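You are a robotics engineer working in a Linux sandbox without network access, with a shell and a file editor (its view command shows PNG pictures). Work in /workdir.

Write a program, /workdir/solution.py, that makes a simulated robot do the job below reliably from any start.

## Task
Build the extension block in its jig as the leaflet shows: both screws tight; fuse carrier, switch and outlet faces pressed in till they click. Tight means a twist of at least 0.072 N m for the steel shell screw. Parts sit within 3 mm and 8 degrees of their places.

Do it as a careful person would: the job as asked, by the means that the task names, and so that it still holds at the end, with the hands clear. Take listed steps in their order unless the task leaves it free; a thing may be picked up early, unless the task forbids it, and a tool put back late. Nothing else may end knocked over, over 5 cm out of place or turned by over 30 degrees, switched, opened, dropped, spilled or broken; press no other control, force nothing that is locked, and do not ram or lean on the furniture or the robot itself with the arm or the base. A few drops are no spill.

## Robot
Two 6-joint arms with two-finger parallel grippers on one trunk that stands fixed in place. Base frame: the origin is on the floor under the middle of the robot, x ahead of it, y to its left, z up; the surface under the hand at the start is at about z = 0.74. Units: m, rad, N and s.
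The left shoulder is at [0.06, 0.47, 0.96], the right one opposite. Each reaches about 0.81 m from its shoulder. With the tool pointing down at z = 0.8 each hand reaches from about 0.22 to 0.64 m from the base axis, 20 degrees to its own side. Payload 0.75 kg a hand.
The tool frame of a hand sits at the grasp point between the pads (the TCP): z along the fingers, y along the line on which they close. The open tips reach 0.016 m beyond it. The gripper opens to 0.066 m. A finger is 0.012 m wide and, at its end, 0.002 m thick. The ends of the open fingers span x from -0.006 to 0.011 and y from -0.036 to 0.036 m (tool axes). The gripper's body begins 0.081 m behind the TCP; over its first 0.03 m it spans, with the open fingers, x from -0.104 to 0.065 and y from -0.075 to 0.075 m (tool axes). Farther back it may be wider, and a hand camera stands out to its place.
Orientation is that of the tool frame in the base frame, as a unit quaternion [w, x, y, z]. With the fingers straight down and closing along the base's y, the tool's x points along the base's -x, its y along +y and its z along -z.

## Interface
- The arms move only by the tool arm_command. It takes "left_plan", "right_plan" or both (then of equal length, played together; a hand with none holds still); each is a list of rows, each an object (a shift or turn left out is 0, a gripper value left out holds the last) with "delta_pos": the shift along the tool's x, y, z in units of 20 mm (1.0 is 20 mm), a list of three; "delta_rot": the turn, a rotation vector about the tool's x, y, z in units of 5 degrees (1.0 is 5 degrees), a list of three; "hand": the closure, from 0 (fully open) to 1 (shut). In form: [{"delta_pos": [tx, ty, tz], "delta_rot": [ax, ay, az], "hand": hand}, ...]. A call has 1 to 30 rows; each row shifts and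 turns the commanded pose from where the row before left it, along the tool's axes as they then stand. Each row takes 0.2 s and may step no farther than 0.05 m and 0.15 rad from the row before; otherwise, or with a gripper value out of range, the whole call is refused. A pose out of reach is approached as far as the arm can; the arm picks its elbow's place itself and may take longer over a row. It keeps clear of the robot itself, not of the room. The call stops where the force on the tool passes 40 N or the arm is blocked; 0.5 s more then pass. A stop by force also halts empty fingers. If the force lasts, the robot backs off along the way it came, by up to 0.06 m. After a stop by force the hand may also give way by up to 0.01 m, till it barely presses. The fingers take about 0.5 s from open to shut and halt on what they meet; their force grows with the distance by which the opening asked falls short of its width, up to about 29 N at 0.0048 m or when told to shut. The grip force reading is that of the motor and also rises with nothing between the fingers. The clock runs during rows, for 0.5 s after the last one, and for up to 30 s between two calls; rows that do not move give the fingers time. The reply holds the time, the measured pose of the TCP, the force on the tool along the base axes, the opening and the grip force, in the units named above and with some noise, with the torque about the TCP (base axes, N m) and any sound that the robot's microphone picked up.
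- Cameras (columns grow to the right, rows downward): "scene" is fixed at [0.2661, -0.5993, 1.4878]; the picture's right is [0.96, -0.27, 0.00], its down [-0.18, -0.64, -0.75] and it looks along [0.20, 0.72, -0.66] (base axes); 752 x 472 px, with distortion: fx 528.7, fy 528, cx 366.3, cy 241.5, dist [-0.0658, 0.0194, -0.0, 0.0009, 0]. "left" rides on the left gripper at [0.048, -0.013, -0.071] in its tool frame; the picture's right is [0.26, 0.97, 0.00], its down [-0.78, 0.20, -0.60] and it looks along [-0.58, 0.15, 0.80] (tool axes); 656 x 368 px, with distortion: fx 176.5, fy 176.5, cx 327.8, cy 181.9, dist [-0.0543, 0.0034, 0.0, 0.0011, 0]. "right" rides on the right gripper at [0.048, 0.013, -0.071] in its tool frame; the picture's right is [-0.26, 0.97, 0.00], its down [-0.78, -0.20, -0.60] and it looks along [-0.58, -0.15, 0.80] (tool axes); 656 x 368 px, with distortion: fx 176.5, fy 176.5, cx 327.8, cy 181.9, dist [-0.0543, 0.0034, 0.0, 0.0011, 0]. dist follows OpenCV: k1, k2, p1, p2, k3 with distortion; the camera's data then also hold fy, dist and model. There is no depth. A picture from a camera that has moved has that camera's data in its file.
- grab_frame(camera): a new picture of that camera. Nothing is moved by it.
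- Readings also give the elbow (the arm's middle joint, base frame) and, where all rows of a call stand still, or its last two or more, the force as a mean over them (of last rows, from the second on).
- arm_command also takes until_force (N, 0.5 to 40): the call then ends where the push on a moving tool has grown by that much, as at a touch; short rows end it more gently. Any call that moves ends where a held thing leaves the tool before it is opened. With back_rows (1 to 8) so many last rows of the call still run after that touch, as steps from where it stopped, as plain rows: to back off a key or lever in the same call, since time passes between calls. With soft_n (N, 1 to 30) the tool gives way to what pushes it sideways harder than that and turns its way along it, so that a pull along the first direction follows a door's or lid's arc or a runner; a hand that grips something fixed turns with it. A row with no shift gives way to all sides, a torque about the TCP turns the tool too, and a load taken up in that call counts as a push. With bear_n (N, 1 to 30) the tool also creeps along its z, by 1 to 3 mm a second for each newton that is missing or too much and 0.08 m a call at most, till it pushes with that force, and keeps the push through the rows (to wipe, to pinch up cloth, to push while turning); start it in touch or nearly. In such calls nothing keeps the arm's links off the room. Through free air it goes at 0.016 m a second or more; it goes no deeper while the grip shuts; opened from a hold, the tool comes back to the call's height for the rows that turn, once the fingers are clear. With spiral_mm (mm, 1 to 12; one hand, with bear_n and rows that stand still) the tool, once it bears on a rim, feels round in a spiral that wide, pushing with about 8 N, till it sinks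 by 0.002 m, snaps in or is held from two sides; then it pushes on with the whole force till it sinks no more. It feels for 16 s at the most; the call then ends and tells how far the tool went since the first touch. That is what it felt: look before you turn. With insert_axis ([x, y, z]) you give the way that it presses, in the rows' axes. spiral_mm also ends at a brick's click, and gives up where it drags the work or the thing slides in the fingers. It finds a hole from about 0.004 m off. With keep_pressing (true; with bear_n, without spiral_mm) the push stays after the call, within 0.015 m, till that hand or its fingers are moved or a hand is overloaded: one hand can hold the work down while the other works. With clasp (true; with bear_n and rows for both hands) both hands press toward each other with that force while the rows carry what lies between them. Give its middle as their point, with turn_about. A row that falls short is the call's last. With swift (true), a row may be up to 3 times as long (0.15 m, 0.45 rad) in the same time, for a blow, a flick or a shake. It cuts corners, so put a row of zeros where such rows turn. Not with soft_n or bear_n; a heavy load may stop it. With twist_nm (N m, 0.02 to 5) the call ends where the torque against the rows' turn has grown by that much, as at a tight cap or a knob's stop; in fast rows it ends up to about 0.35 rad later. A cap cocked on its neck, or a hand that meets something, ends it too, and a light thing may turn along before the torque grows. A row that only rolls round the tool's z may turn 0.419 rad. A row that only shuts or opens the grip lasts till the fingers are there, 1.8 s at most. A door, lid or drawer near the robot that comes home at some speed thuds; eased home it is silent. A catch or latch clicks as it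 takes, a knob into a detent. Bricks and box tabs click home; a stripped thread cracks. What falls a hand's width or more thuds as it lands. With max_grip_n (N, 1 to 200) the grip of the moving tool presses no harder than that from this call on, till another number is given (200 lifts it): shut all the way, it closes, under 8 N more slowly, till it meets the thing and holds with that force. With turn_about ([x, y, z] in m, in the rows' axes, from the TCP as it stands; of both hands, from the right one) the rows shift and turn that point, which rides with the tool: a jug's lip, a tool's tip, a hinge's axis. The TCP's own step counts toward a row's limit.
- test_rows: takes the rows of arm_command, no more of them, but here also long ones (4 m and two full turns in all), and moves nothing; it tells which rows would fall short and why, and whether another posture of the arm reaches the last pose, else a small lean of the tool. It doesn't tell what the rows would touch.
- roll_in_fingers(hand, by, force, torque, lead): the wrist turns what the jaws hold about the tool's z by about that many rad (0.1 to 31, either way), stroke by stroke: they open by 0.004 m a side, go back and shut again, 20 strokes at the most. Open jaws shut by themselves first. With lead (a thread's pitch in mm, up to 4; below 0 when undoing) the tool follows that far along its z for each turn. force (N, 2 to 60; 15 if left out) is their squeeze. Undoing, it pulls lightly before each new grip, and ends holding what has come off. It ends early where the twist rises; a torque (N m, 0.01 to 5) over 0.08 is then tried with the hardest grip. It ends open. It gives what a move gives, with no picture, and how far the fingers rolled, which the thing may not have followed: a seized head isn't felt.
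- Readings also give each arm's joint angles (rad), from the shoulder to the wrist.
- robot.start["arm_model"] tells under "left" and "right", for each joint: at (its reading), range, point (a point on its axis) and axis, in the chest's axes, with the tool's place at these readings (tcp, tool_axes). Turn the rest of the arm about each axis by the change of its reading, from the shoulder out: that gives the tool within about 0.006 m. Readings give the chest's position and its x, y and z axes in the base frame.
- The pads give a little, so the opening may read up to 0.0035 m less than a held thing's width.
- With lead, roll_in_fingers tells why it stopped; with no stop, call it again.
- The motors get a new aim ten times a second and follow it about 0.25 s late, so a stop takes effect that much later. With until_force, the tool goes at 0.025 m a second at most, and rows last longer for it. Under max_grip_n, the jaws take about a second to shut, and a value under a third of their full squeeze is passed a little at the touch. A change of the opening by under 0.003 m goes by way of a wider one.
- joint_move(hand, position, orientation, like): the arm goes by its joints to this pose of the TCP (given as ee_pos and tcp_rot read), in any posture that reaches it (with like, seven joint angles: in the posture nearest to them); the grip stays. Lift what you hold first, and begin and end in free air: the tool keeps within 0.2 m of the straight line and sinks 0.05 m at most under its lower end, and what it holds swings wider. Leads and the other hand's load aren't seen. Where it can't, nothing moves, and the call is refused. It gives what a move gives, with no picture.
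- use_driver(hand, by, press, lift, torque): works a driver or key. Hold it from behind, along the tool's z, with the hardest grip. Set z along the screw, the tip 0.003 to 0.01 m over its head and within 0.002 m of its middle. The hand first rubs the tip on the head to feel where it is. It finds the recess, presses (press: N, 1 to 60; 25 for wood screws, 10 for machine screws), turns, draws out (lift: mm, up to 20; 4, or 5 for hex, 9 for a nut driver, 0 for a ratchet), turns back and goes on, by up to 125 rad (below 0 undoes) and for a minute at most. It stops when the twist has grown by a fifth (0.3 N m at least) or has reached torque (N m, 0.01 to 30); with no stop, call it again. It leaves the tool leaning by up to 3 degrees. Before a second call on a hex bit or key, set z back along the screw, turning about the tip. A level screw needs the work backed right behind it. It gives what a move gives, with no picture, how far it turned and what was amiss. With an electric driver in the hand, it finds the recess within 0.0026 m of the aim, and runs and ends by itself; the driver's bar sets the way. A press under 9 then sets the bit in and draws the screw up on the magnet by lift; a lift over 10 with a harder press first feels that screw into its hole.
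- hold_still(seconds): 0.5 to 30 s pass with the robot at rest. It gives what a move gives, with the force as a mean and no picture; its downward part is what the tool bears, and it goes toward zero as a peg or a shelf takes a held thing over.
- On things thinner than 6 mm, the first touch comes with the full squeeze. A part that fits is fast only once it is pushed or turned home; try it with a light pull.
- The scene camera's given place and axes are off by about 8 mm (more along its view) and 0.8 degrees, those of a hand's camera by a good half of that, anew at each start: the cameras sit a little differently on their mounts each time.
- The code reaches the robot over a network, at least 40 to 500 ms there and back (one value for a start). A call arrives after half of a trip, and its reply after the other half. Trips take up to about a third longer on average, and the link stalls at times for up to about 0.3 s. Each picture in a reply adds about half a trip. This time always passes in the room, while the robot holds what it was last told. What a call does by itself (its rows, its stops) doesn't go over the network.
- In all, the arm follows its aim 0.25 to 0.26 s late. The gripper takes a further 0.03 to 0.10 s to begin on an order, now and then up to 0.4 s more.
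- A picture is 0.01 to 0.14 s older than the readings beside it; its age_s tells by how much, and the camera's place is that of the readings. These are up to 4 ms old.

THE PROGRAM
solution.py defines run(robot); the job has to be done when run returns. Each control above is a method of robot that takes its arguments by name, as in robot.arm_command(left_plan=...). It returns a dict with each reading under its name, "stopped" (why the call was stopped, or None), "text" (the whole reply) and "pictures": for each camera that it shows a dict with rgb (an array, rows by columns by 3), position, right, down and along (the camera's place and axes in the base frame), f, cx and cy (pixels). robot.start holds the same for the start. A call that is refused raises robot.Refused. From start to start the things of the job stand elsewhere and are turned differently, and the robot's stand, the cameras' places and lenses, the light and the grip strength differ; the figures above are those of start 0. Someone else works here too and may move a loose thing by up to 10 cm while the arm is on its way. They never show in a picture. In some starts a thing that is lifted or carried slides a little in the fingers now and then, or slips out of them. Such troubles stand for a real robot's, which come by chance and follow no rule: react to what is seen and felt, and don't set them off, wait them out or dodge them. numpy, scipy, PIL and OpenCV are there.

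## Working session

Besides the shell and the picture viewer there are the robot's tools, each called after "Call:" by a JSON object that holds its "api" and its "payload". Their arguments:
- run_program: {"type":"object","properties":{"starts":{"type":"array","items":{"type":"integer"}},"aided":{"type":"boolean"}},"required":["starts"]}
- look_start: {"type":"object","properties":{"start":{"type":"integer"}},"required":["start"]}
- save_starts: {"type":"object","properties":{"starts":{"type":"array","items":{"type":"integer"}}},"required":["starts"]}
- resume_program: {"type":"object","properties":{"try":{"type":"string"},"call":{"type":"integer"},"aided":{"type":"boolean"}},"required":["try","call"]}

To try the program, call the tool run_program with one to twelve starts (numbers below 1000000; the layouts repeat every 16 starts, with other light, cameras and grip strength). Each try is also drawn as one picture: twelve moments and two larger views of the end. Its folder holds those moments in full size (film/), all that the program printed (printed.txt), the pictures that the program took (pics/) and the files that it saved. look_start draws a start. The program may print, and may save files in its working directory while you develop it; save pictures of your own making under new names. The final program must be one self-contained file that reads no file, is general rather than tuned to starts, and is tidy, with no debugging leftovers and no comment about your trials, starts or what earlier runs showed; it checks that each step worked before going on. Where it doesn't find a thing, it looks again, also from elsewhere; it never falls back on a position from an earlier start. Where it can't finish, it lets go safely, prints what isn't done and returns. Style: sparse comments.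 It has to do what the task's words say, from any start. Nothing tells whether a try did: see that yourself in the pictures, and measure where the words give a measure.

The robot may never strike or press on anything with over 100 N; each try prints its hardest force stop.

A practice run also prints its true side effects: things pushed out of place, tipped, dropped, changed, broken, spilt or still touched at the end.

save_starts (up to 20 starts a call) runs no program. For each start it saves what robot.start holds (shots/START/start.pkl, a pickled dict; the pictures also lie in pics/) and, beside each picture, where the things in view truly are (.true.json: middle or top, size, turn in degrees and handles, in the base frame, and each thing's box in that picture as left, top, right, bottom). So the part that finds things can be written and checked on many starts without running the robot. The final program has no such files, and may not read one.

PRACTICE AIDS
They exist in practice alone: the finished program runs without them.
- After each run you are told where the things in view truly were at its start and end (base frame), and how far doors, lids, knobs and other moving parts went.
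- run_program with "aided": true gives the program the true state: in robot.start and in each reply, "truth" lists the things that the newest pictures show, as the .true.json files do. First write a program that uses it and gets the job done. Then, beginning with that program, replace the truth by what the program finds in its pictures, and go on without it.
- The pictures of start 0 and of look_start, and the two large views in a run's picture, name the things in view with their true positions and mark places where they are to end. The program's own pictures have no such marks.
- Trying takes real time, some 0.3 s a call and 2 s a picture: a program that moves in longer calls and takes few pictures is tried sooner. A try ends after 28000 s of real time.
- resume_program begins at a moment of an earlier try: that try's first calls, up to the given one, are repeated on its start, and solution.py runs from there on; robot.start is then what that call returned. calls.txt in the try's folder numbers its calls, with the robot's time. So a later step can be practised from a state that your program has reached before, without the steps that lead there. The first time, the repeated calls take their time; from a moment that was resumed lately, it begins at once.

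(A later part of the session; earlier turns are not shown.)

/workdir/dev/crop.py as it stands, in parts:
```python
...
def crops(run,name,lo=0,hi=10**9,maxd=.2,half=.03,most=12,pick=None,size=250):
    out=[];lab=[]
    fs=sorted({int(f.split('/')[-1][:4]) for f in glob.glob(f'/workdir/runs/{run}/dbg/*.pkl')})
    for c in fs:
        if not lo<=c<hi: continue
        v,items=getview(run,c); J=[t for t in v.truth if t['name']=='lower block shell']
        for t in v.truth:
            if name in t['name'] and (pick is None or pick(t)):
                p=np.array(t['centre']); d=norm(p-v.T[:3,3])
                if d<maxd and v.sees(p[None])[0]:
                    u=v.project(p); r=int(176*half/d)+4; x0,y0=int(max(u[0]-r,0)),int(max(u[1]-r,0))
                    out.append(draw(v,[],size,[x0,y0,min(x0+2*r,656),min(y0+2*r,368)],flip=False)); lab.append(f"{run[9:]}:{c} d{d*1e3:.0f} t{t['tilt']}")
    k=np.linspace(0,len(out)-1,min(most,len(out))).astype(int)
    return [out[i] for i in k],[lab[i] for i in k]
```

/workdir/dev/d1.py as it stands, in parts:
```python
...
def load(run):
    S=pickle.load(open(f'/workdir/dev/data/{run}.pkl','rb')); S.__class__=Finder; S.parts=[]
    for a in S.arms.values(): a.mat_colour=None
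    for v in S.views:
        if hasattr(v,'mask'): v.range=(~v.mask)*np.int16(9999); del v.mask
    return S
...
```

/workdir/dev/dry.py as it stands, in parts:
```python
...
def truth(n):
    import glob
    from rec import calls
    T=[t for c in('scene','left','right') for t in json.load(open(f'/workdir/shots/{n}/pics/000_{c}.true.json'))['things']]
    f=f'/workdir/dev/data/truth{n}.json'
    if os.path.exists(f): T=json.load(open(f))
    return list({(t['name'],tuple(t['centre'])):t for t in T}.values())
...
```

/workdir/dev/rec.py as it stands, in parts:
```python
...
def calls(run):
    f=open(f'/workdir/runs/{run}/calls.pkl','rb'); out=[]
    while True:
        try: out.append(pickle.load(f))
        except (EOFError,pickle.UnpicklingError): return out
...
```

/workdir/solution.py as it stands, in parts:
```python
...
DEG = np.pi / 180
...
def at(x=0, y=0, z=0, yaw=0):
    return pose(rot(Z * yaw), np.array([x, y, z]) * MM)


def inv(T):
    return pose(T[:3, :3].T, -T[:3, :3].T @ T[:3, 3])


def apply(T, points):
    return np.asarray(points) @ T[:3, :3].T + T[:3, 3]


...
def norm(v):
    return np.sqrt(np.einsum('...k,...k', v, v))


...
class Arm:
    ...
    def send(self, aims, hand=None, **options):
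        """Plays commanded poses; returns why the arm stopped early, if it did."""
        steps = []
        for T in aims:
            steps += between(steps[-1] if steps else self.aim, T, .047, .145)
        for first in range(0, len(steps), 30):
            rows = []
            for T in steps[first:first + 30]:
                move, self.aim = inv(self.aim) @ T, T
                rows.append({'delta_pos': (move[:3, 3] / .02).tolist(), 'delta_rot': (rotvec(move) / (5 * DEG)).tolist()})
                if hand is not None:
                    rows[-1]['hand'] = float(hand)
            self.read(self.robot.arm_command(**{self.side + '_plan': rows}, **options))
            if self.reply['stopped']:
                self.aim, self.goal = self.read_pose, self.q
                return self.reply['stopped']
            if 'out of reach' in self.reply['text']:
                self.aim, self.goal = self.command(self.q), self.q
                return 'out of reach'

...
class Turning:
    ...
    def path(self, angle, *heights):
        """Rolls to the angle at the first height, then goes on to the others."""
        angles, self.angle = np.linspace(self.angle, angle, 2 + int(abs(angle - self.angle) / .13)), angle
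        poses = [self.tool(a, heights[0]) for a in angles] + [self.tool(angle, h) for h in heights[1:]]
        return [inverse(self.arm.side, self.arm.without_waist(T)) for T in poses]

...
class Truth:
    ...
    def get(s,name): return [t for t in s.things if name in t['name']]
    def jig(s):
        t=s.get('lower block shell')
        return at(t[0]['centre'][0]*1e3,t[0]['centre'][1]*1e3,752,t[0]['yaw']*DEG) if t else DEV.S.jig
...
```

```bash
cd /workdir/runs/018_start5; awk -F'[][ ]' '$2>=84 && $2<=114' log.txt | cut -c1-175;  awk -F'[][ ]' '$2>=548 && $2<=558' log.txt | cut -c1-175; awk -F'[][ ]' '$2>=340 && $2<=400' log.txt | grep regrip | cut -d']' -f2 | tr '\n' ' '; ls dbg | sed -n 8,40p | tr '\n' ' '
```

```text
[86 1313s c13]    look 0.75 236 [-1.7 -0.2 -0.1  2.9 -3.5  5.5]
[86 1313s c13] CHECKPOINT carried
[88 1318s c13]    peck [0.0, 3.5, 11.0, 0.0] -> [-0.8, 3.4, 7.5, 0.0] miss [-0.6, -0.1, 0.0, 0.0] -737.21 true z 7 c [-2, 4, 7] t 1
[89 1320s c13]    peck [0.0, 3.5, 9.0, 0.0] -> [-0.3, 2.7, 6.2, 0.2] miss [-0.9, -0.7, -2.2, 0.1] -737.01 true z 5 c [-1, 3, 6] t 1
[90 1322s c13]    peck [0.0, 3.5, 7.0, 0.0] -> [0.1, 3.4, 5.3, -0.3] miss [-0.8, -0.8, -2.2, -0.1] -736.65 true z 4 c [-1, 4, 4] t 1
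[94 1326s c13]    felt [-1.7 -2.7 -0.3 -0. ]
[94 1326s c13]    landed [-0.1, 3.3, 0.6, -0.3] true z 0 c [-1, 3, 0] t 1
[95 1326s c13]    look 0.79 204 [-0.1  0.1  0.2  0.5 -0.6 -0.5]
[95 1326s c14]   held screw 0.52 [-2.5  0.1  0.8 -0.  -2.9 -0. ] err [ 1.  1. -0.] tilt 4/1 yaw -90/110.0
[95 1326s c14]   on rim [-2.7, 3.1, 0.1, -0.4] true z 0 c [-1, 3, 0] t 1
[96 1330s c14]    peck [0.3, 0.4, -4.0, -0.0] -> [0.2, 1.1, -0.2, 0.3] miss [-0.9, -0.3, -2.2, 0.1] -736.47 true z 0 c [1, 1, 0] t 1
[97 1333s c14]    peck [0.5, 0.3, -4.0, 0.0] -> [0.6, 1.1, -0.3, -0.3] miss [-0.8, 0.3, -2.2, -0.1] -736.27 true z 0 c [2, 1, 0] t 1
[98 1335s c14]    peck [0.5, 0.3, -4.0, -0.0] -> [1.2, -0.1, -3.3, -0.0] miss [-0.3, 0.1, -2.2, -0.1] -736.71 true z -3 c [2, 0, -3] t 1
[99 1337s c14]    sink [0. 0. 0. 0.] [1.9, 0.3, -3.4, 0.0] true z -4 c [3, 1, -3] t 2
[100 1338s c14]    sink [1.3 0.  0.  0. ] [2.9, 0.4, -3.4, 0.3] true z -4 c [3, 1, -3] t 4
[101 1339s c14]    sink [-1.3  0.   0.   0. ] [3.2, 0.8, -3.4, 0.4] true z -4 c [4, 1, -3] t 5
[102 1340s c14]    sink [0.  1.3 0.  0. ] [3.2, 1.0, -3.6, 0.6] true z -4 c [4, 1, -3] t 6
[103 1341s c14]    sink [ 0.  -1.3  0.   0. ] [3.4, 0.9, -3.3, 0.9] true z -4 c [4, 1, -3] t 6
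[104 1342s c14]    sink [2.5 0.  0.  0. ] [4.1, 1.0, -3.6, 1.0] true z -4 c [4, 1, -3] t 8
[105 1344s c14]    sink [-2.5  0.   0.   0. ] [4.4, 1.3, -3.5, 1.3] true z -4 c [4, 1, -3] t 10
[106 1345s c14]    sink [0. 0. 0. 0.] [4.9, 1.0, -3.7, 1.4] true z -4 c [4, 1, -3] t 12
[107 1348s c14]    peck [0.4, 0.3, -4.0, 0.3] -> [-0.2, 0.3, -0.5, 0.4] miss [-0.7, 0.1, -2.2, -0.0] -735.94 true z -1 c [-1, 0, 0] t 13
[108 1350s c14]    peck [0.6, 0.3, -4.0, 0.1] -> [1.5, 0.2, -1.0, 0.1] miss [-0.1, 0.1, -2.2, -0.0] -736.99 true z -1 c [0, 0, 0] t 17
[109 1353s c14]    peck [0.5, 0.3, -4.0, -0.1] -> [0.7, -0.5, -1.4, -0.2] miss [0.1, -0.5, -2.2, -0.1] -736.65 true z -2 c [-1, -1, 0] t 21
[110 1354s c14]    sink [0. 0. 0. 0.] [3.0, -0.2, -2.1, 0.0] true z -2 c [0, 0, -1] t 28
[111 1355s c14]    sink [1.3 0.  0.  0. ] [6.0, -0.6, -4.1, 0.1] true z -3 c [2, 0, -1] t 40
[112 1357s c14]    sink [0. 0. 0. 0.] [9.9, 0.6, -5.8, -0.1] true z -3 c [5, 1, -3] t 50
[113 1358s c14]    sink [0. 0. 0. 0.] [11.4, 0.4, -7.7, -0.1] true z -4 c [6, 1, -3] t 58
[114 1359s c14]    sink [0. 0. 0. 0.] [13.0, 0.6, -10.5, 0.1] true z -4 c [7, 1, -5] t 69
[114 1359s c14] IN screw [13.0, 0.6, -10.5, 0.1] true z -4 c [7, 1, -5] t 69
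[114 1359s c14] CHECKPOINT in
[548 2256s c27]    look 0.83 136 [ 0.7  1.7 -0.5 -9.1  1.9  9.7]
[548 2256s c27] TIGHT true [79. -1. 24.] yaw 181 tilt 0 z [14, 34]
[548 2256s c27] plan outlet face 0.0
[548 2256s c27] pick outlet face left cost 0.0 0.0 tilt 0.0 q [-0.69   0.503  1.896  0.     0.743 -2.276]
[553 2267s c28]    look 0.76 141 [-2.1 -1.6 -0.4  4.9 -1.8  3.7]
[553 2267s c28]   refit outlet face 1.34 0.66 0.87 [ 12.1  -3.9  -0.3  -1.2   0.2 -13.6] err [ 1. -0. -0.] tilt 0/0 yaw -91/89.0
[557 2272s c28]    look 0.75 142 [-2.6 -1.3 -0.3  4.6 -4.7  2.2]
[557 2272s c28]   refit outlet face 1.37 0.69 0.88 [-0.4  0.1 -0.1 -0.   0.3 -2.1] err [ 1.  0. -0.] tilt 0/0 yaw -91/89.0
[557 2272s c28] TROUBLE the planned grip does not suit the outlet face
[558 2274s c28] plan outlet face 0.0
[558 2274s c28] pick outlet face left cost 0.0 0.0 tilt 0.0 q [-0.831  0.43   2.04   0.     0.672 -2.417]
    regrip [-0.6  0.4 -0.5     regrip [2.5 0.7 0.7     regrip [-0.7  0.3 -1.1     regrip [ 1.1 -0.5  0.6     regrip [ 0.   0.7 -0.4     regrip [-0.1  0.1 -1.1     regrip [1.7 1.4 1.      regrip [-1.3 -1.  -0.9     regrip [ 2.2 -0.6  2.6     regrip [-1.4  0.6 -1.1     regrip [-0.1 -0.5 -0.7     regrip [0.  0.9 0.1     regrip [0.4 1.2 1.      regrip [ 0.  -2.3 -1.2     regrip [-0.7  1.3  0.6 0037_look.pkl 0039_find.pkl 0039_look.pkl 0041_find.pkl 0041_look.pkl 0043_find.pkl 0043_look.pkl 0045_find.pkl 0045_look.pkl 0047_find.pkl 0047_look.pkl 0049_find.pkl 0049_look.pkl 0053_look.pkl 0053_refit.pkl 0063_look.pkl 0076_look.pkl 0076_refit.pkl 0086_look.pkl 0095_held.pkl 0095_look.pkl 0120_done.pkl 0120_look.pkl 0124_look.pkl 0124_refit.pkl 0135_look.pkl 0150_look.pkl 0150_refit.pkl 0160_look.pkl 0170_held.pkl 0170_look.pkl 0178_done.pkl 0178_look.pkl 
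```

```bash
cd /workdir/dev; cat z.py show.py | head -60; python3 z.py 018_start5 230,110,430,260 95 170 548
```

```text
"z.py RUN call[:x0,y0,x1,y1] ... plain + overlay crops"
from show import *
ims=[];lab=[];crop=[250,30,410,190]
for a in sys.argv[1:]:
    if '_' in a: run=a; continue
    if ',' in a: crop=[int(x) for x in a.split(',')]; continue
    v,items=getview(run,int(a)); items=[(s,T) for s,T in items if s is not MAT_SHAPE]
    ims+=[draw(v,[],700,crop,flip=False),draw(v,items,700,crop,flip=False)]; lab+=[a,v.tag]
grid(ims,2,labels=lab)
from dbg import *
from rec import *
NAMES={'grey cord sleeve':SLEEVE,'upper block shell':UPPER,'brass contact strip':STRIP,'blue fuse carrier':FUSE,'black mains switch':SWITCH,'steel shell screw':SCREW,'pink outlet face':FACE}
LOGS={}
def getview(run,call):
    if run not in LOGS: LOGS[run]=calls(run)
    fs=sorted(glob.glob(f'/workdir/runs/{run}/dbg/{call:04d}_*.pkl')); d,items=pickle.load(open(fs[0],'rb'))
    for f in fs[1:]: items+=pickle.load(open(f,'rb'))[1]
    v=View.__new__(View); v.__dict__.update(d); r=unpack(LOGS[run][call][2]); v.rgb=r['pictures'][d['side']]['rgb']; v.range=(cv2.imdecode(d["mask"],0)==0)*np.int16(9999); v.truth=r.get('truth'); v.tag=fs[0].split('_')[-1][:-4]
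    return v,[({'lower':LOWER,'closed':CLOSED,'mat':MAT_SHAPE}.get(n) or NAMES[n].shape,T) for n,T in items if n]
if __name__=='__main__':
    ims=[];lab=[]; plain='-p' in sys.argv; full='-f' in sys.argv; args=[a for a in sys.argv[1:] if a[0]!='-']
    for a in args:
        if '_' in a: run=a; continue
        v,items=getview(run,int(a)); ims.append(draw(v,[] if plain else items,size=740 if full else 490,crop=[0,0,656,368] if full else [230,20,430,230] if v.side=='left' else [226,20,426,230],flip=False)); lab.append(f'{a} {v.tag}')
    grid(ims,2 if full else 3,labels=lab)
```

View /workdir/v/a.png

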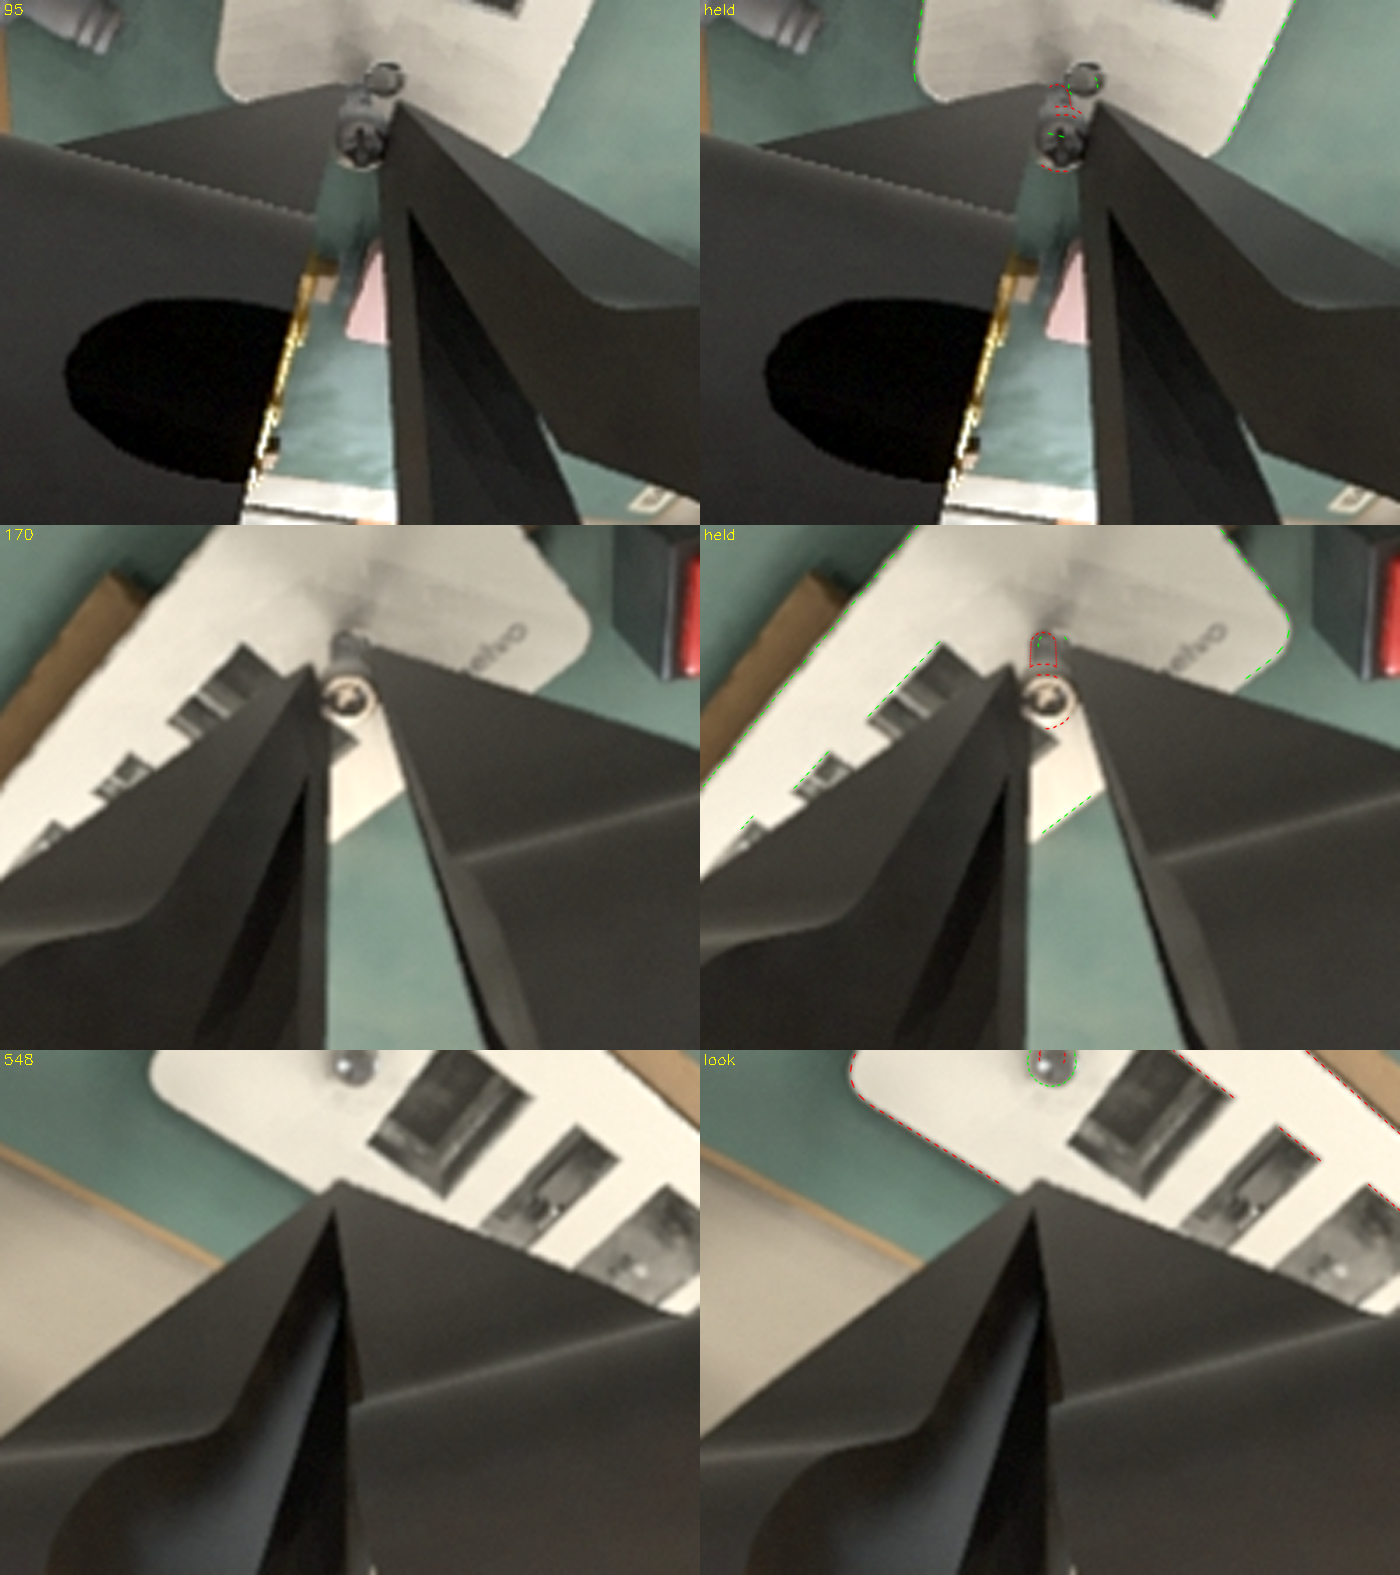

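```bash
cd /workdir/runs; for r in 015_start5 016_start5 018_start5; do echo $r; grep -B1 "sink" $r/log.txt | grep -v "^--" | sed 's/miss.*true/ /; s/.*peck.*->/P/; s/^\[[0-9]* [0-9]*s c[0-9]*\] *//; s/true //' | cut -c1-80 | grep -A1000 . | head -$([ $r = 018_start5 ] && echo 0 || echo 45); done; cd ../dev; grep -n "held screw\|refit screw" ../runs/016_start5/log.txt | cut -c1-120
```

```text
015_start5
P [-1.0, -0.7, -2.5, -0.1]   z -5 c [-2, -1, -5] t 1
sink [0. 0.] [-0.9, -0.6, -3.3, -0.1] z -6 c [-2, -1, -6] t 0
sink [0. 0.] [-0.8, -0.6, -3.7, -0.1] z -6 c [-2, -1, -7] t 0
sink [1.3 0. ] [0.9, -0.7, -3.5, 0.1] z -6 c [0, -1, -7] t 0
sink [-1.3  0. ] [1.0, 0.4, -3.4, 0.3] z -6 c [0, 1, -6] t 0
sink [0.  1.3] [0.3, 1.1, -3.3, 0.6] z -6 c [-1, 1, -6] t 0
sink [ 0.  -1.3] [0.9, 1.0, -3.5, 0.7] z -6 c [0, 1, -7] t 0
sink [2.5 0. ] [0.8, 1.1, -3.9, 1.1] z -6 c [0, 1, -7] t 1
sink [-2.5  0. ] [0.8, 1.3, -3.8, 1.1] z -6 c [0, 1, -7] t 0
P [-0.1, -0.3, -2.0, 0.1]   z -4 c [-1, -1, -5] t 0
sink [0. 0.] [-0.2, 0.0, -3.4, 0.1] z -6 c [-1, -1, -6] t 0
sink [0. 0.] [0.2, 0.4, -3.6, 0.1] z -6 c [-1, 1, -7] t 0
sink [0. 0.] [0.9, 0.5, -3.8, 0.1] z -6 c [0, 1, -7] t 0
sink [1.3 0. ] [1.2, 1.1, -3.4, -0.1] z -6 c [0, 1, -7] t 1
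sink [-1.3  0. ] [1.1, 1.2, -3.3, 0.1] z -6 c [0, 1, -7] t 0
sink [0.  1.3] [1.0, 1.2, -3.5, 0.3] z -6 c [0, 1, -7] t 0
sink [ 0.  -1.3] [1.1, 1.1, -3.3, 0.3] z -6 c [0, 1, -6] t 0
sink [2.5 0. ] [1.2, 1.1, -3.4, 0.1] z -6 c [0, 1, -7] t 0
sink [-2.5  0. ] [1.1, 1.2, -3.3, 0.2] z -6 c [0, 1, -6] t 0
P [-0.3, -0.5, -3.4, -0.4]   z -6 c [-1, -1, -6] t 0
sink [0. 0.] [0.6, 1.2, -3.6, -0.4] z -6 c [-1, 1, -7] t 0
sink [0. 0.] [0.9, 1.3, -3.6, -0.2] z -6 c [0, 1, -7] t 0
sink [1.3 0. ] [1.0, 1.3, -3.6, -0.1] z -6 c [0, 1, -7] t 1
sink [-1.3  0. ] [1.0, 1.4, -3.5, 0.1] z -6 c [0, 1, -7] t 0
sink [0.  1.3] [1.0, 1.3, -3.6, 0.1] z -6 c [0, 1, -7] t 0
sink [ 0.  -1.3] [1.1, 1.3, -3.5, 0.3] z -6 c [0, 1, -7] t 0
sink [2.5 0. ] [1.1, 1.1, -3.6, 0.5] z -6 c [0, 1, -7] t 1
sink [-2.5  0. ] [1.1, 1.3, -3.5, 0.6] z -6 c [0, 1, -7] t 0
P [-0.4, -0.9, -1.9, -0.3]   z -1 c [-1, 1, -1] t 0
sink [0. 0.] [0.2, -0.7, -3.0, -0.3] z -2 c [0, 1, -2] t 0
sink [0. 0.] [0.4, -0.8, -3.9, -0.1] z -3 c [0, 1, -4] t 0
sink [0. 0.] [0.5, -0.7, -4.3, -0.2] z -4 c [0, 1, -4] t 0
sink [1.3 0. ] [0.5, -0.7, -4.4, 0.0] z -4 c [0, 1, -4] t 1
sink [-1.3  0. ] [0.1, -0.6, -5.1, 0.1] z -4 c [0, 1, -5] t 0
sink [0.  1.3] [0.3, -0.6, -4.8, 0.2] z -4 c [0, 1, -4] t 0
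sink [ 0.  -1.3] [0.3, -0.4, -5.9, 0.2] z -5 c [0, 1, -6] t 0
P [0.6, -0.3, -2.1, 0.1]   z -6 c [-1, -1, -7] t 0
sink [0. 0.] [0.7, -0.3, -2.2, 0.1] z -6 c [-1, -1, -7] t 0
sink [0. 0.] [0.8, -0.2, -2.2, -0.1] z -6 c [-1, -1, -7] t 0
sink [1.3 0. ] [1.9, 0.6, -1.9, -0.1] z -6 c [-1, 0, -7] t 1
sink [-1.3  0. ] [1.8, 0.9, -1.8, -0.2] z -6 c [-1, 0, -7] t 0
sink [0.  1.3] [1.5, 1.5, -2.2, -0.2] z -6 c [-1, 0, -7] t 0
sink [ 0.  -1.3] [1.8, 1.2, -2.1, -0.6] z -6 c [-1, 0, -7] t 0
sink [2.5 0. ] [2.5, 0.1, -2.2, -0.7] z -6 c [0, 0, -7] t 0
sink [-2.5  0. ] [0.4, 0.6, -2.2, -0.9] z -6 c [-2, 0, -7] t 0
016_start5
P [0.1, 0.9, -6.6, 0.1]   z -7 c [0, 0, -7] t 5
sink [0. 0. 0. 0.] [-0.3, 0.5, -11.3, -0.1] z -11 c [0, 0, -11] t 0
P [-0.4, -1.1, -4.8, -0.0]   z -5 c [0, 0, -5] t 1
sink [0. 0. 0. 0.] [-0.8, -0.9, -7.3, 0.0] z -8 c [-1, 0, -8] t 1
P [-0.2, -0.3, -2.0, 0.1]   z -2 c [17, -48, 1] t 8
sink [0. 0. 0. 0.] [-0.0, 0.1, -5.2, 0.1] z -5 c [18, -49, -2] t 8
018_start5
289:[397 2083s c40]   refit screw 0.95 0.47 0.68 [ 1.3  0.1 -0.2 25.  -2.5 34.3] err [ 2. -1.  1.] tilt 80/81 yaw -84/15
300:[418 2125s c42]   held screw 0.64 [-2.   0.2 -0.1 -0.  -3.2  0. ] err [ 1.  1. -0.] tilt 4/6 yaw 60/-102.0
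315:[431 2155s c43]   refit screw 0.98 0.48 0.71 [-0.1 -0.2 -0.1 17.8  7.6 16.6] err [ 1. -2.  1.] tilt 80/81 yaw -56/-1
325:[457 2205s c45]   refit screw 0.96 0.38 0.74 [ 1.3 -2.5  0.   0.2  0.1  4.1] err [ 2. -1. -0.] tilt 0/0 yaw 60/-101.
336:[480 2250s c46]   held screw 0.39 [ 0.1  0.1 -2.1 -0.   2.9  0. ] err [-2.  1. -0.] tilt 4/0 yaw -90/108.0
```

```bash
cd /workdir/dev; ls -la data | cut -c24-; cat d1.py mkdata.py; sed -n 1,40p d2.py; cat dbg.py; ls ../runs ../shots
```

```text
t     4096 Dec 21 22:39 .
t     4096 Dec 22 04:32 ..
t 14613300 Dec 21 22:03 007_start0.pkl
t 14613221 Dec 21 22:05 007_start11.pkl
t 14613294 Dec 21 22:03 007_start2.pkl
t 14613299 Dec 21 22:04 007_start3.pkl
t 14613271 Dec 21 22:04 007_start7.pkl
t 14613290 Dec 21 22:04 007_start9.pkl
t 14613291 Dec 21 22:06 008_start0.pkl
t 14613199 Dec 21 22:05 008_start1.pkl
t 14613279 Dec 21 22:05 008_start10.pkl
t 14613222 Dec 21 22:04 008_start11.pkl
t 14613282 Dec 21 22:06 008_start2.pkl
t 14613299 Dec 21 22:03 008_start3.pkl
t 14613242 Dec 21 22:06 008_start5.pkl
t 14613283 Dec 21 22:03 008_start9.pkl
t 14613200 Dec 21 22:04 009_start1.pkl
t 14613279 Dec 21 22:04 009_start10.pkl
t 14613251 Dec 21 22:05 009_start3.pkl
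t 14613251 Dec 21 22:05 009_start5.pkl
t 14613285 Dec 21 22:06 010_start14.pkl
t 14613285 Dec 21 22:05 010_start2.pkl
t 14613292 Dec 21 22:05 010_start4.pkl
t 14613249 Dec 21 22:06 010_start5.pkl
t     4697 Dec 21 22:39 truth0.json
t     4690 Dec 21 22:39 truth1.json
t     3949 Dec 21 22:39 truth10.json
t     4254 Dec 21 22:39 truth11.json
t     3947 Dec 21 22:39 truth14.json
t     4093 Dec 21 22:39 truth2.json
t     3948 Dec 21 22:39 truth3.json
t     3948 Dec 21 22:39 truth4.json
t     3953 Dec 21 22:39 truth5.json
t     4256 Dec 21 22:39 truth7.json
t     3802 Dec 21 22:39 truth9.json
from dbg import *
KN={k.name:k for k in KINDS}
def load(run):
    S=pickle.load(open(f'/workdir/dev/data/{run}.pkl','rb')); S.__class__=Finder; S.parts=[]
    for a in S.arms.values(): a.mat_colour=None
    for v in S.views:
        if hasattr(v,'mask'): v.range=(~v.mask)*np.int16(9999); del v.mask
    return S
def err(k,T,U):
    if k is SCREW: a=np.arccos(np.clip(T[:3,2]@U[:3,2],-1,1))
    else: a=min(norm(gap(T@t,U)[3:]) for t in k.twins)
    return norm(apply(T,k.middle)-apply(U,k.middle))*1e3,a/DEG
if __name__=='__main__':
  only=[a for a in sys.argv[1:] if a[0]!='0']
  for run in [a for a in sys.argv[1:] if a[0]=='0']:
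    S=load(run); t0=time.process_time(); out=[]
    for k in FACE,FUSE,SWITCH,STRIP,UPPER,SLEEVE,SCREW:
        if only and not any(o in k.name for o in only): S.parts+=[Part(k,T) for n,T in S.true if n==k.name]; continue
        n=len(k.seats); F=S.detect(k,S.views,S.parts,n); S.parts+=[Part(k,f.T) for f in F[:n]]; o=[]
        for i,f in enumerate(F[:n+1]):
            e=min(err(k,f.T,T) for nm,T in S.true if nm==k.name); bad=(e[0]>3 or e[1]>9)!=(i>=n)
            o.append(('|' if i==n else '')+f"{f.worth:.2f}"+(f"!!({e[0]:.0f}mm {e[1]:.0f}d s{f.score:.2f} c{f.colour:.2f} {(apply(inv(S.jig)@f.T,k.middle)*1e3).round().astype(int).tolist()})" if bad else ''))
        out.append(k.name.split()[-1][:4]+' '+' '.join(o)+(' MISSING' if len(F)<n else ''))
    print(run[2:],f'{time.process_time()-t0:.0f}s','; '.join(out),flush=True)
"calibrated scans + true parts from recorded runs -> data/RUN.pkl"
from dbg import *
import lib
from rec import *
exec(open('aid.py').read()); note=lambda *a:None
def load(run): return pickle.load(open(f'/workdir/dev/data/{run}.pkl','rb'))
def build(run):
    L=calls(run); R=Record(start=unpack(L[0][2])); S=Survey(R); tr=Truth(Record(start=R.start,Refused=None)); n={'left':0,'right':0}
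    for name,kw,r in L[1:]:
        if name!='grab_frame':
            for a in S.arms.values(): a.read(r)
            if any(x.get('hand',0)>.05 for k in('left_plan','right_plan') for x in kw.get(k,[])): break
            continue
        if kw['camera']=='scene' or n[kw['camera']]>=8: continue
        r=unpack(r); arm=S.arms[kw['camera']]; first=arm.picture; arm.picture=r['pictures'][arm.side]; tr.add(r)
        if n[arm.side]==0:
            arm.find_camera([first,arm.picture]); v=arm.view(); f=find_mat(v); assert f.score>.5
            S.views.append(v); S.start_from(v,f.T); S.calibrate((6,4,3))
        else: S.views.append(arm.view()); S.calibrate((16,10,6) if n[arm.side]<4 else (8,4))
        n[arm.side]+=1
        if len(S.views)==16: break
    S.calibrate((4,3,2,1.5)); S.true=[(p.kind.name,p.T) for p in tr.parts(S.jig,S.views)]
    for v in S.views: v.cache={}
    pickle.dump(S,open(f'data/{run}.pkl','wb')); print(run,len(S.views),len(S.true),flush=True)
if __name__=='__main__':
    os.makedirs('data',exist_ok=True)
    for run in sys.argv[1:]:
        try: build(run)
        except Exception as e: print(run,'failed',repr(e))
from d1 import *
from h2 import rect,over
ims=[];lab=[]
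for a in sys.argv[1:]:
    run,name,x,y=a.split(','); S=load(run); k=[k for k in KINDS if name in k.name][0]; c=apply(S.jig,np.array([float(x),float(y),0])*MM)
    T=min([T for n,T in S.true if n==k.name],key=lambda T:norm(T[:3,3]-c)); c=apply(T,k.middle); others=[Part(KN[n],U) for n,U in S.true if U is not T]
    vs=S.screened(k,S.views,others); f=S.identify(k,vs,c); print(a,err(k,f.T,T),f.worth,f.score,f.colour,(apply(inv(S.jig),c)*1e3).round())
    for v in sorted([v for v in S.views if v.sees(c)],key=lambda v:norm(v.T[:3,3]-c))[:3]:
        im,pr=rect(v,c,k.size*.7+.005,250); w=copy.copy(v); w.rgb=np.dstack([chance(v,k.colours)]*3); w.rgb[v.range==0]=(0,0,90); w.rgb[0,0]=255
        ims+=[over(im,pr,v,k.shape,f.T),rect(w,c,k.size*.7+.005,250)[0]]; lab+=[f'{run[2:]} {norm(v.T[:3,3]-c)*1e3:.0f}','']
    while len(ims)%6: ims.append(ims[0]*0); lab.append('')
grid(ims,6,labels=lab)
import os; os.environ.setdefault('OMP_NUM_THREADS','1')
from lib import *
import pickle, json, glob, time, sys
np.set_printoptions(precision=3,suppress=True,linewidth=200)
def shot(s): return pickle.load(open(f'/workdir/shots/{s}/start.pkl','rb'))
def draw(v,items,size=400,crop=None,pad=14,flip=True,mask=False):
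    pts=[]
    for M,T in items:
        e=M.edges(T,v)
        if len(e.points): pts.append((v.project(apply(T,e.points-e.spans*.22)),v.project(apply(T,e.points+e.spans*.22))))
    h,w=v.rgb.shape[:2]
    if crop is None:
        if pts: a=np.vstack([q[0] for q in pts]); crop=[int(max(0,a[:,0].min()-pad)),int(max(0,a[:,1].min()-pad)),int(min(w,a[:,0].max()+pad)),int(min(h,a[:,1].max()+pad))]
        else: crop=[0,0,w,h]
    im=v.rgb[...,::-1].copy()
    if mask: im[cv2.morphologyEx((v.range==0).astype(np.uint8),cv2.MORPH_GRADIENT,np.ones((2,2),np.uint8))>0]=(255,0,255)
    im=im[crop[1]:crop[3],crop[0]:crop[2]]; sc=size/max(im.shape[:2])
    im=(255*np.clip(im/np.percentile(im,99.7),0,1)**0.8).astype(np.uint8)
    im=cv2.resize(im,None,fx=sc,fy=sc,interpolation=cv2.INTER_CUBIC)
    for k,(A,B) in enumerate(pts):
        for a,b in zip(A,B):
            f=lambda u:tuple((((u-crop[:2]+.5)*sc-.5)*16).round().astype(int).tolist())
            cv2.line(im,f(a),f(b),[(0,0,255),(0,255,0),(255,128,0),(0,255,255),(255,0,255)][k%5],1,cv2.LINE_AA,4)
    return im[::-1,::-1].copy() if flip else im
def grid(ims,cols,out='/workdir/v/a.png',labels=None):
    h=max(i.shape[0] for i in ims); w=max(i.shape[1] for i in ims); rows=(len(ims)+cols-1)//cols
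    W=np.zeros((rows*h,cols*w,3),np.uint8)
    for k,i in enumerate(ims):
        W[k//cols*h:k//cols*h+i.shape[0],k%cols*w:k%cols*w+i.shape[1]]=i
        if labels is not None: cv2.putText(W,str(labels[k]),(k%cols*w+3,k//cols*h+14),0,0.5,(0,255,255),1)
    cv2.imwrite(out,W)
../runs:
002_start1
003_start0
004_start14
004_start9
005_start13
005_start14
005_start2
006_start0
006_start14
006_start2
006_start9
007_start0
007_start11
007_start2
007_start3
007_start7
007_start9
008_start0
008_start1
008_start10
008_start11
008_start2
008_start3
008_start5
008_start9
009_start1
009_start10
009_start3
009_start5
010_start14
010_start2
010_start4
010_start5
011_start12
011_start13
011_start15
011_start2
011_start5
011_start6
011_start8
012_start5
013_start5
014_start5
015_start5
016_start5
017_start5
018_start5

../shots:
0
1
10
11
12
13
14
15
2
3
4
5
6
7
8
9
```

```bash
cd /workdir/dev; grep -n "def parts" -A14 exp7.py exp6.py exp5.py 2>/dev/null | head -0; grep -ln "def parts" *.py ../runs/01*/solution.py | head -3; cat > lay.py <<'E'
from dbg import *
from rec import *
NM={'grey cord sleeve':'slv','upper block shell':'LID','brass contact strip':'str','blue fuse carrier':'fuse','black mains switch':'sw','steel shell screw':'scr','pink outlet face':'face'}
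for n in range(16):
    f=f'data/truth{n}.json'
    if not os.path.exists(f):
        L=calls(f'011_start{n}'); things=[]
        for name,kw,r in L:
            if name=='arm_command' and any(x.get('hand',0)>.05 for k in('left_plan','right_plan') for x in kw.get(k,[])): break
            for t in r.get('truth') or []:
                if not any(o['name']==t['name'] and norm(np.subtract(o['centre'],t['centre']))<.004 for o in things): things.append(t)
        json.dump(things,open(f,'w'))
    T=json.load(open(f)); b=[t for t in T if t['name']=='lower block shell'][0]; J=at(b['centre'][0]*1e3,b['centre'][1]*1e3,752,b['yaw']*DEG)
    out=[]
    for nm,s in NM.items():
        if s=='str': continue
        for t in T:
            if t['name']==nm:
                c=(apply(inv(J),t['centre'])*1e3).round().astype(int); out.append(f"{s}({c[0]},{c[1]}"+(f" t{t['tilt']}" if t['tilt']>2 else '')+(f" y{t['yaw']-b['yaw']:.0f}" if s=='LID' else '')+')')
    print(n,b['centre'][:2],b['yaw'],' '.join(out),sum(t['name']=='brass contact strip' for t in T))
E
python3 lay.py
```

```text
../runs/010_start14/solution.py
../runs/010_start2/solution.py
../runs/010_start4/solution.py
0 [0.55, 0.045] -90.0 slv(-110,-72) LID(9,-161 y188) fuse(-12,-58) sw(288,36 t90) scr(181,-194) scr(168,-65) face(-279,-121 t44) face(-153,-181 t23) face(-292,107) 2
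1 [0.55, 0.045] -90.0 slv(227,62) LID(0,-107 y0) fuse(81,49) sw(127,60) scr(144,-208) scr(285,-43) face(-284,-75 t10) face(86,-237) face(-25,-237) 2
2 [0.55, 0.045] -90.0 slv(81,-218) LID(94,-106 y2) fuse(149,7) sw(-66,65) scr(-90,-173) scr(269,75) face(26,-241) face(4,72) face(-111,-93) 2
3 [0.6, -0.055] -90.0 slv(137,75) LID(0,-107 y0) fuse(61,-186 t90) sw(288,67 t90) scr(246,-70) scr(215,-143) face(-169,-247) face(-172,-93) face(-37,-225) 2
4 [0.55, -0.005] -90.0 slv(117,-167) LID(0,-107 y0) fuse(284,30) sw(131,69) scr(32,-154) scr(191,-76) face(-255,133) face(-92,-189) face(-161,-157) 2
5 [0.55, 0.045] -90.0 slv(-103,64) LID(0,-107 y0) fuse(159,-149) sw(189,53) scr(2,-211) scr(-16,-178) face(-268,166) face(122,-200) face(-113,-227) 2
6 [0.55, 0.045] -90.0 slv(285,-10) LID(-37,-162 y81) fuse(234,-14) sw(263,-210 t90) scr(174,-59) scr(-120,-191) face(-277,-51 t26) face(-251,-153) face(50,-209) 2
7 [0.55, -0.005] -90.0 slv(73,66) LID(6,-154 y-34) fuse(246,-66) sw(144,-137) scr(216,-196) scr(162,-76) face(-237,-81) face(-277,86 t23) face(-94,68) 2
8 [0.55, 0.045] -90.0 slv(116,-74) LID(1,-155 y108) fuse(-108,-83) sw(164,-202 t90) scr(266,4) scr(250,43) face(-191,-121) face(-225,-236) face(-258,140) 2
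9 [0.55, 0.045] -90.0 slv(229,65) LID(0,-107 y0) fuse(132,-142) sw(12,-189) scr(180,40) scr(273,25 t81) face(-247,-82) face(-116,-222) face(-7,-240) 2
10 [0.55, 0.045] -90.0 slv(-39,-69) LID(-154,-210 t12 y172) fuse(239,114) sw(81,-116) scr(104,-51) scr(-41,-113) face(-147,84 t43) face(-286,-121 t22) face(10,-176 t36) 2
11 [0.55, 0.045] -90.0 slv(264,102 t90) LID(-82,-213 t7 y-16) fuse(109,-154) sw(151,-201) scr(-80,-125) scr(213,75) face(-263,-139 t8) face(89,-246) face(-120,-77) 2
12 [0.55, 0.045] -90.0 slv(144,71) LID(0,-150 y225) fuse(176,-203) sw(286,-10 t90) scr(270,54) scr(244,53) face(-280,-97 t30) face(-145,-199) face(-221,-175 t31) 2
13 [0.55, 0.045] -90.0 slv(222,-43) LID(0,-107 y0) fuse(230,-187 t90) sw(260,39) scr(122,-207) scr(293,57) face(-58,64) face(-83,-185 t23) face(-191,-257) 2
14 [0.55, 0.045] -90.0 slv(153,-210) LID(0,-107 y0) fuse(152,-130) sw(96,-201) scr(55,-54) scr(242,-27) face(-153,-96) face(-16,71) face(18,-216) 2
15 [0.55, 0.045] -90.0 slv(261,-15) LID(-169,-161 y-17) fuse(-29,-106) sw(161,-148) scr(187,18) scr(276,59) face(-283,-51) face(-23,-262) face(142,-223) 2
```

```bash
cd /workdir/dev; grep -n "def parts" -A22 ../runs/010_start2/solution.py | cut -c1-260; python3 - <<'E'
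from rec import *
for r in ['011_start6','011_start8','011_start12','011_start13','011_start15','011_start2','011_start5']:
    L=calls(r); print(r,len(L),sum(n=='grab_frame' for n,_,_ in L), 'truth' in L[3][2])
E
```

```text
1342:    def parts(s,jig,views):
1343-        G=jig@inv(s.jig()); out=[]
1344-        for t in s.things:
1345-            if t['name'] in NAMES:
1346-                k=NAMES[t['name']]; c=apply(G,t['centre']); R=G[:3,:3]@rot(Z*t['yaw']*DEG)
1347-                if t['tilt']<3: T=pose(R,c-R@k.middle)
1348-                else:
1349-                    Rs=[rot(level(a*DEG)*t['tilt']*DEG)@R for a in range(0,360,15)] if t['tilt']<70 else [rot(Z*a*DEG)@rot(ax*t['tilt']*DEG) for a in range(0,360,15) for ax in ([Y] if k is SCREW else [X,Y,-X] if k is SLEEVE else [X,Y])]
1350-                    vs=sorted([v for v in views if v.sees(c)],key=lambda v:norm(v.T[:3,3]-c))[:5]
1351-                    T=search(k,[pose(Q,c-Q@k.middle) for Q in Rs],vs,lattice((1,1,1),1),(1.5,1.5,1.5,8,8,8),tries=6).T
1352-                out.append(Part(k,T)); note(t['name'],t['centre'],t['tilt'],np.arccos(np.clip(T[2,2],-1,1))/DEG)
1353-        return out
1354-
1355-RNG=np.random.default_rng(1)
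1356-class Lab(Board):
1357-    def hover(self,part,plan,height=.008):
1358-        arm=plan.arm; k=part.kind; T=shifted(self.jig@plan.goal,Z*(k.depth+height))@plan.G
1359-        self.go(arm,arm.raised(inverse(arm.side,T),T[2,3]+.02),margin=.012); arm.move(T,step=.005)
1360-        return self.see(part,plan,'hover')
1361-    def see(self,part,plan,tag):
1362-        arm=plan.arm; view=arm.look(); plan.G=self.see_held(part,arm,view,plan.G)
1363-        up=[p for p in self.parts if p.kind is UPPER and p.seat is not None]
1364-        if up: sh=UPPER.shape; f=fit(sh,up[0].T,[masked(view,solids_of([p for p in self.parts if p is not up[0]]))],(1.5,1.5,.7,.3,.3,.4),(4,3,2,1.5)); J=f.T@inv(UPPER.seats[0])
011_start6 397 146 True
011_start8 346 131 True
011_start12 167 74 True
011_start13 896 288 True
011_start15 411 136 True
011_start2 936 361 True
011_start5 1085 211 True
```

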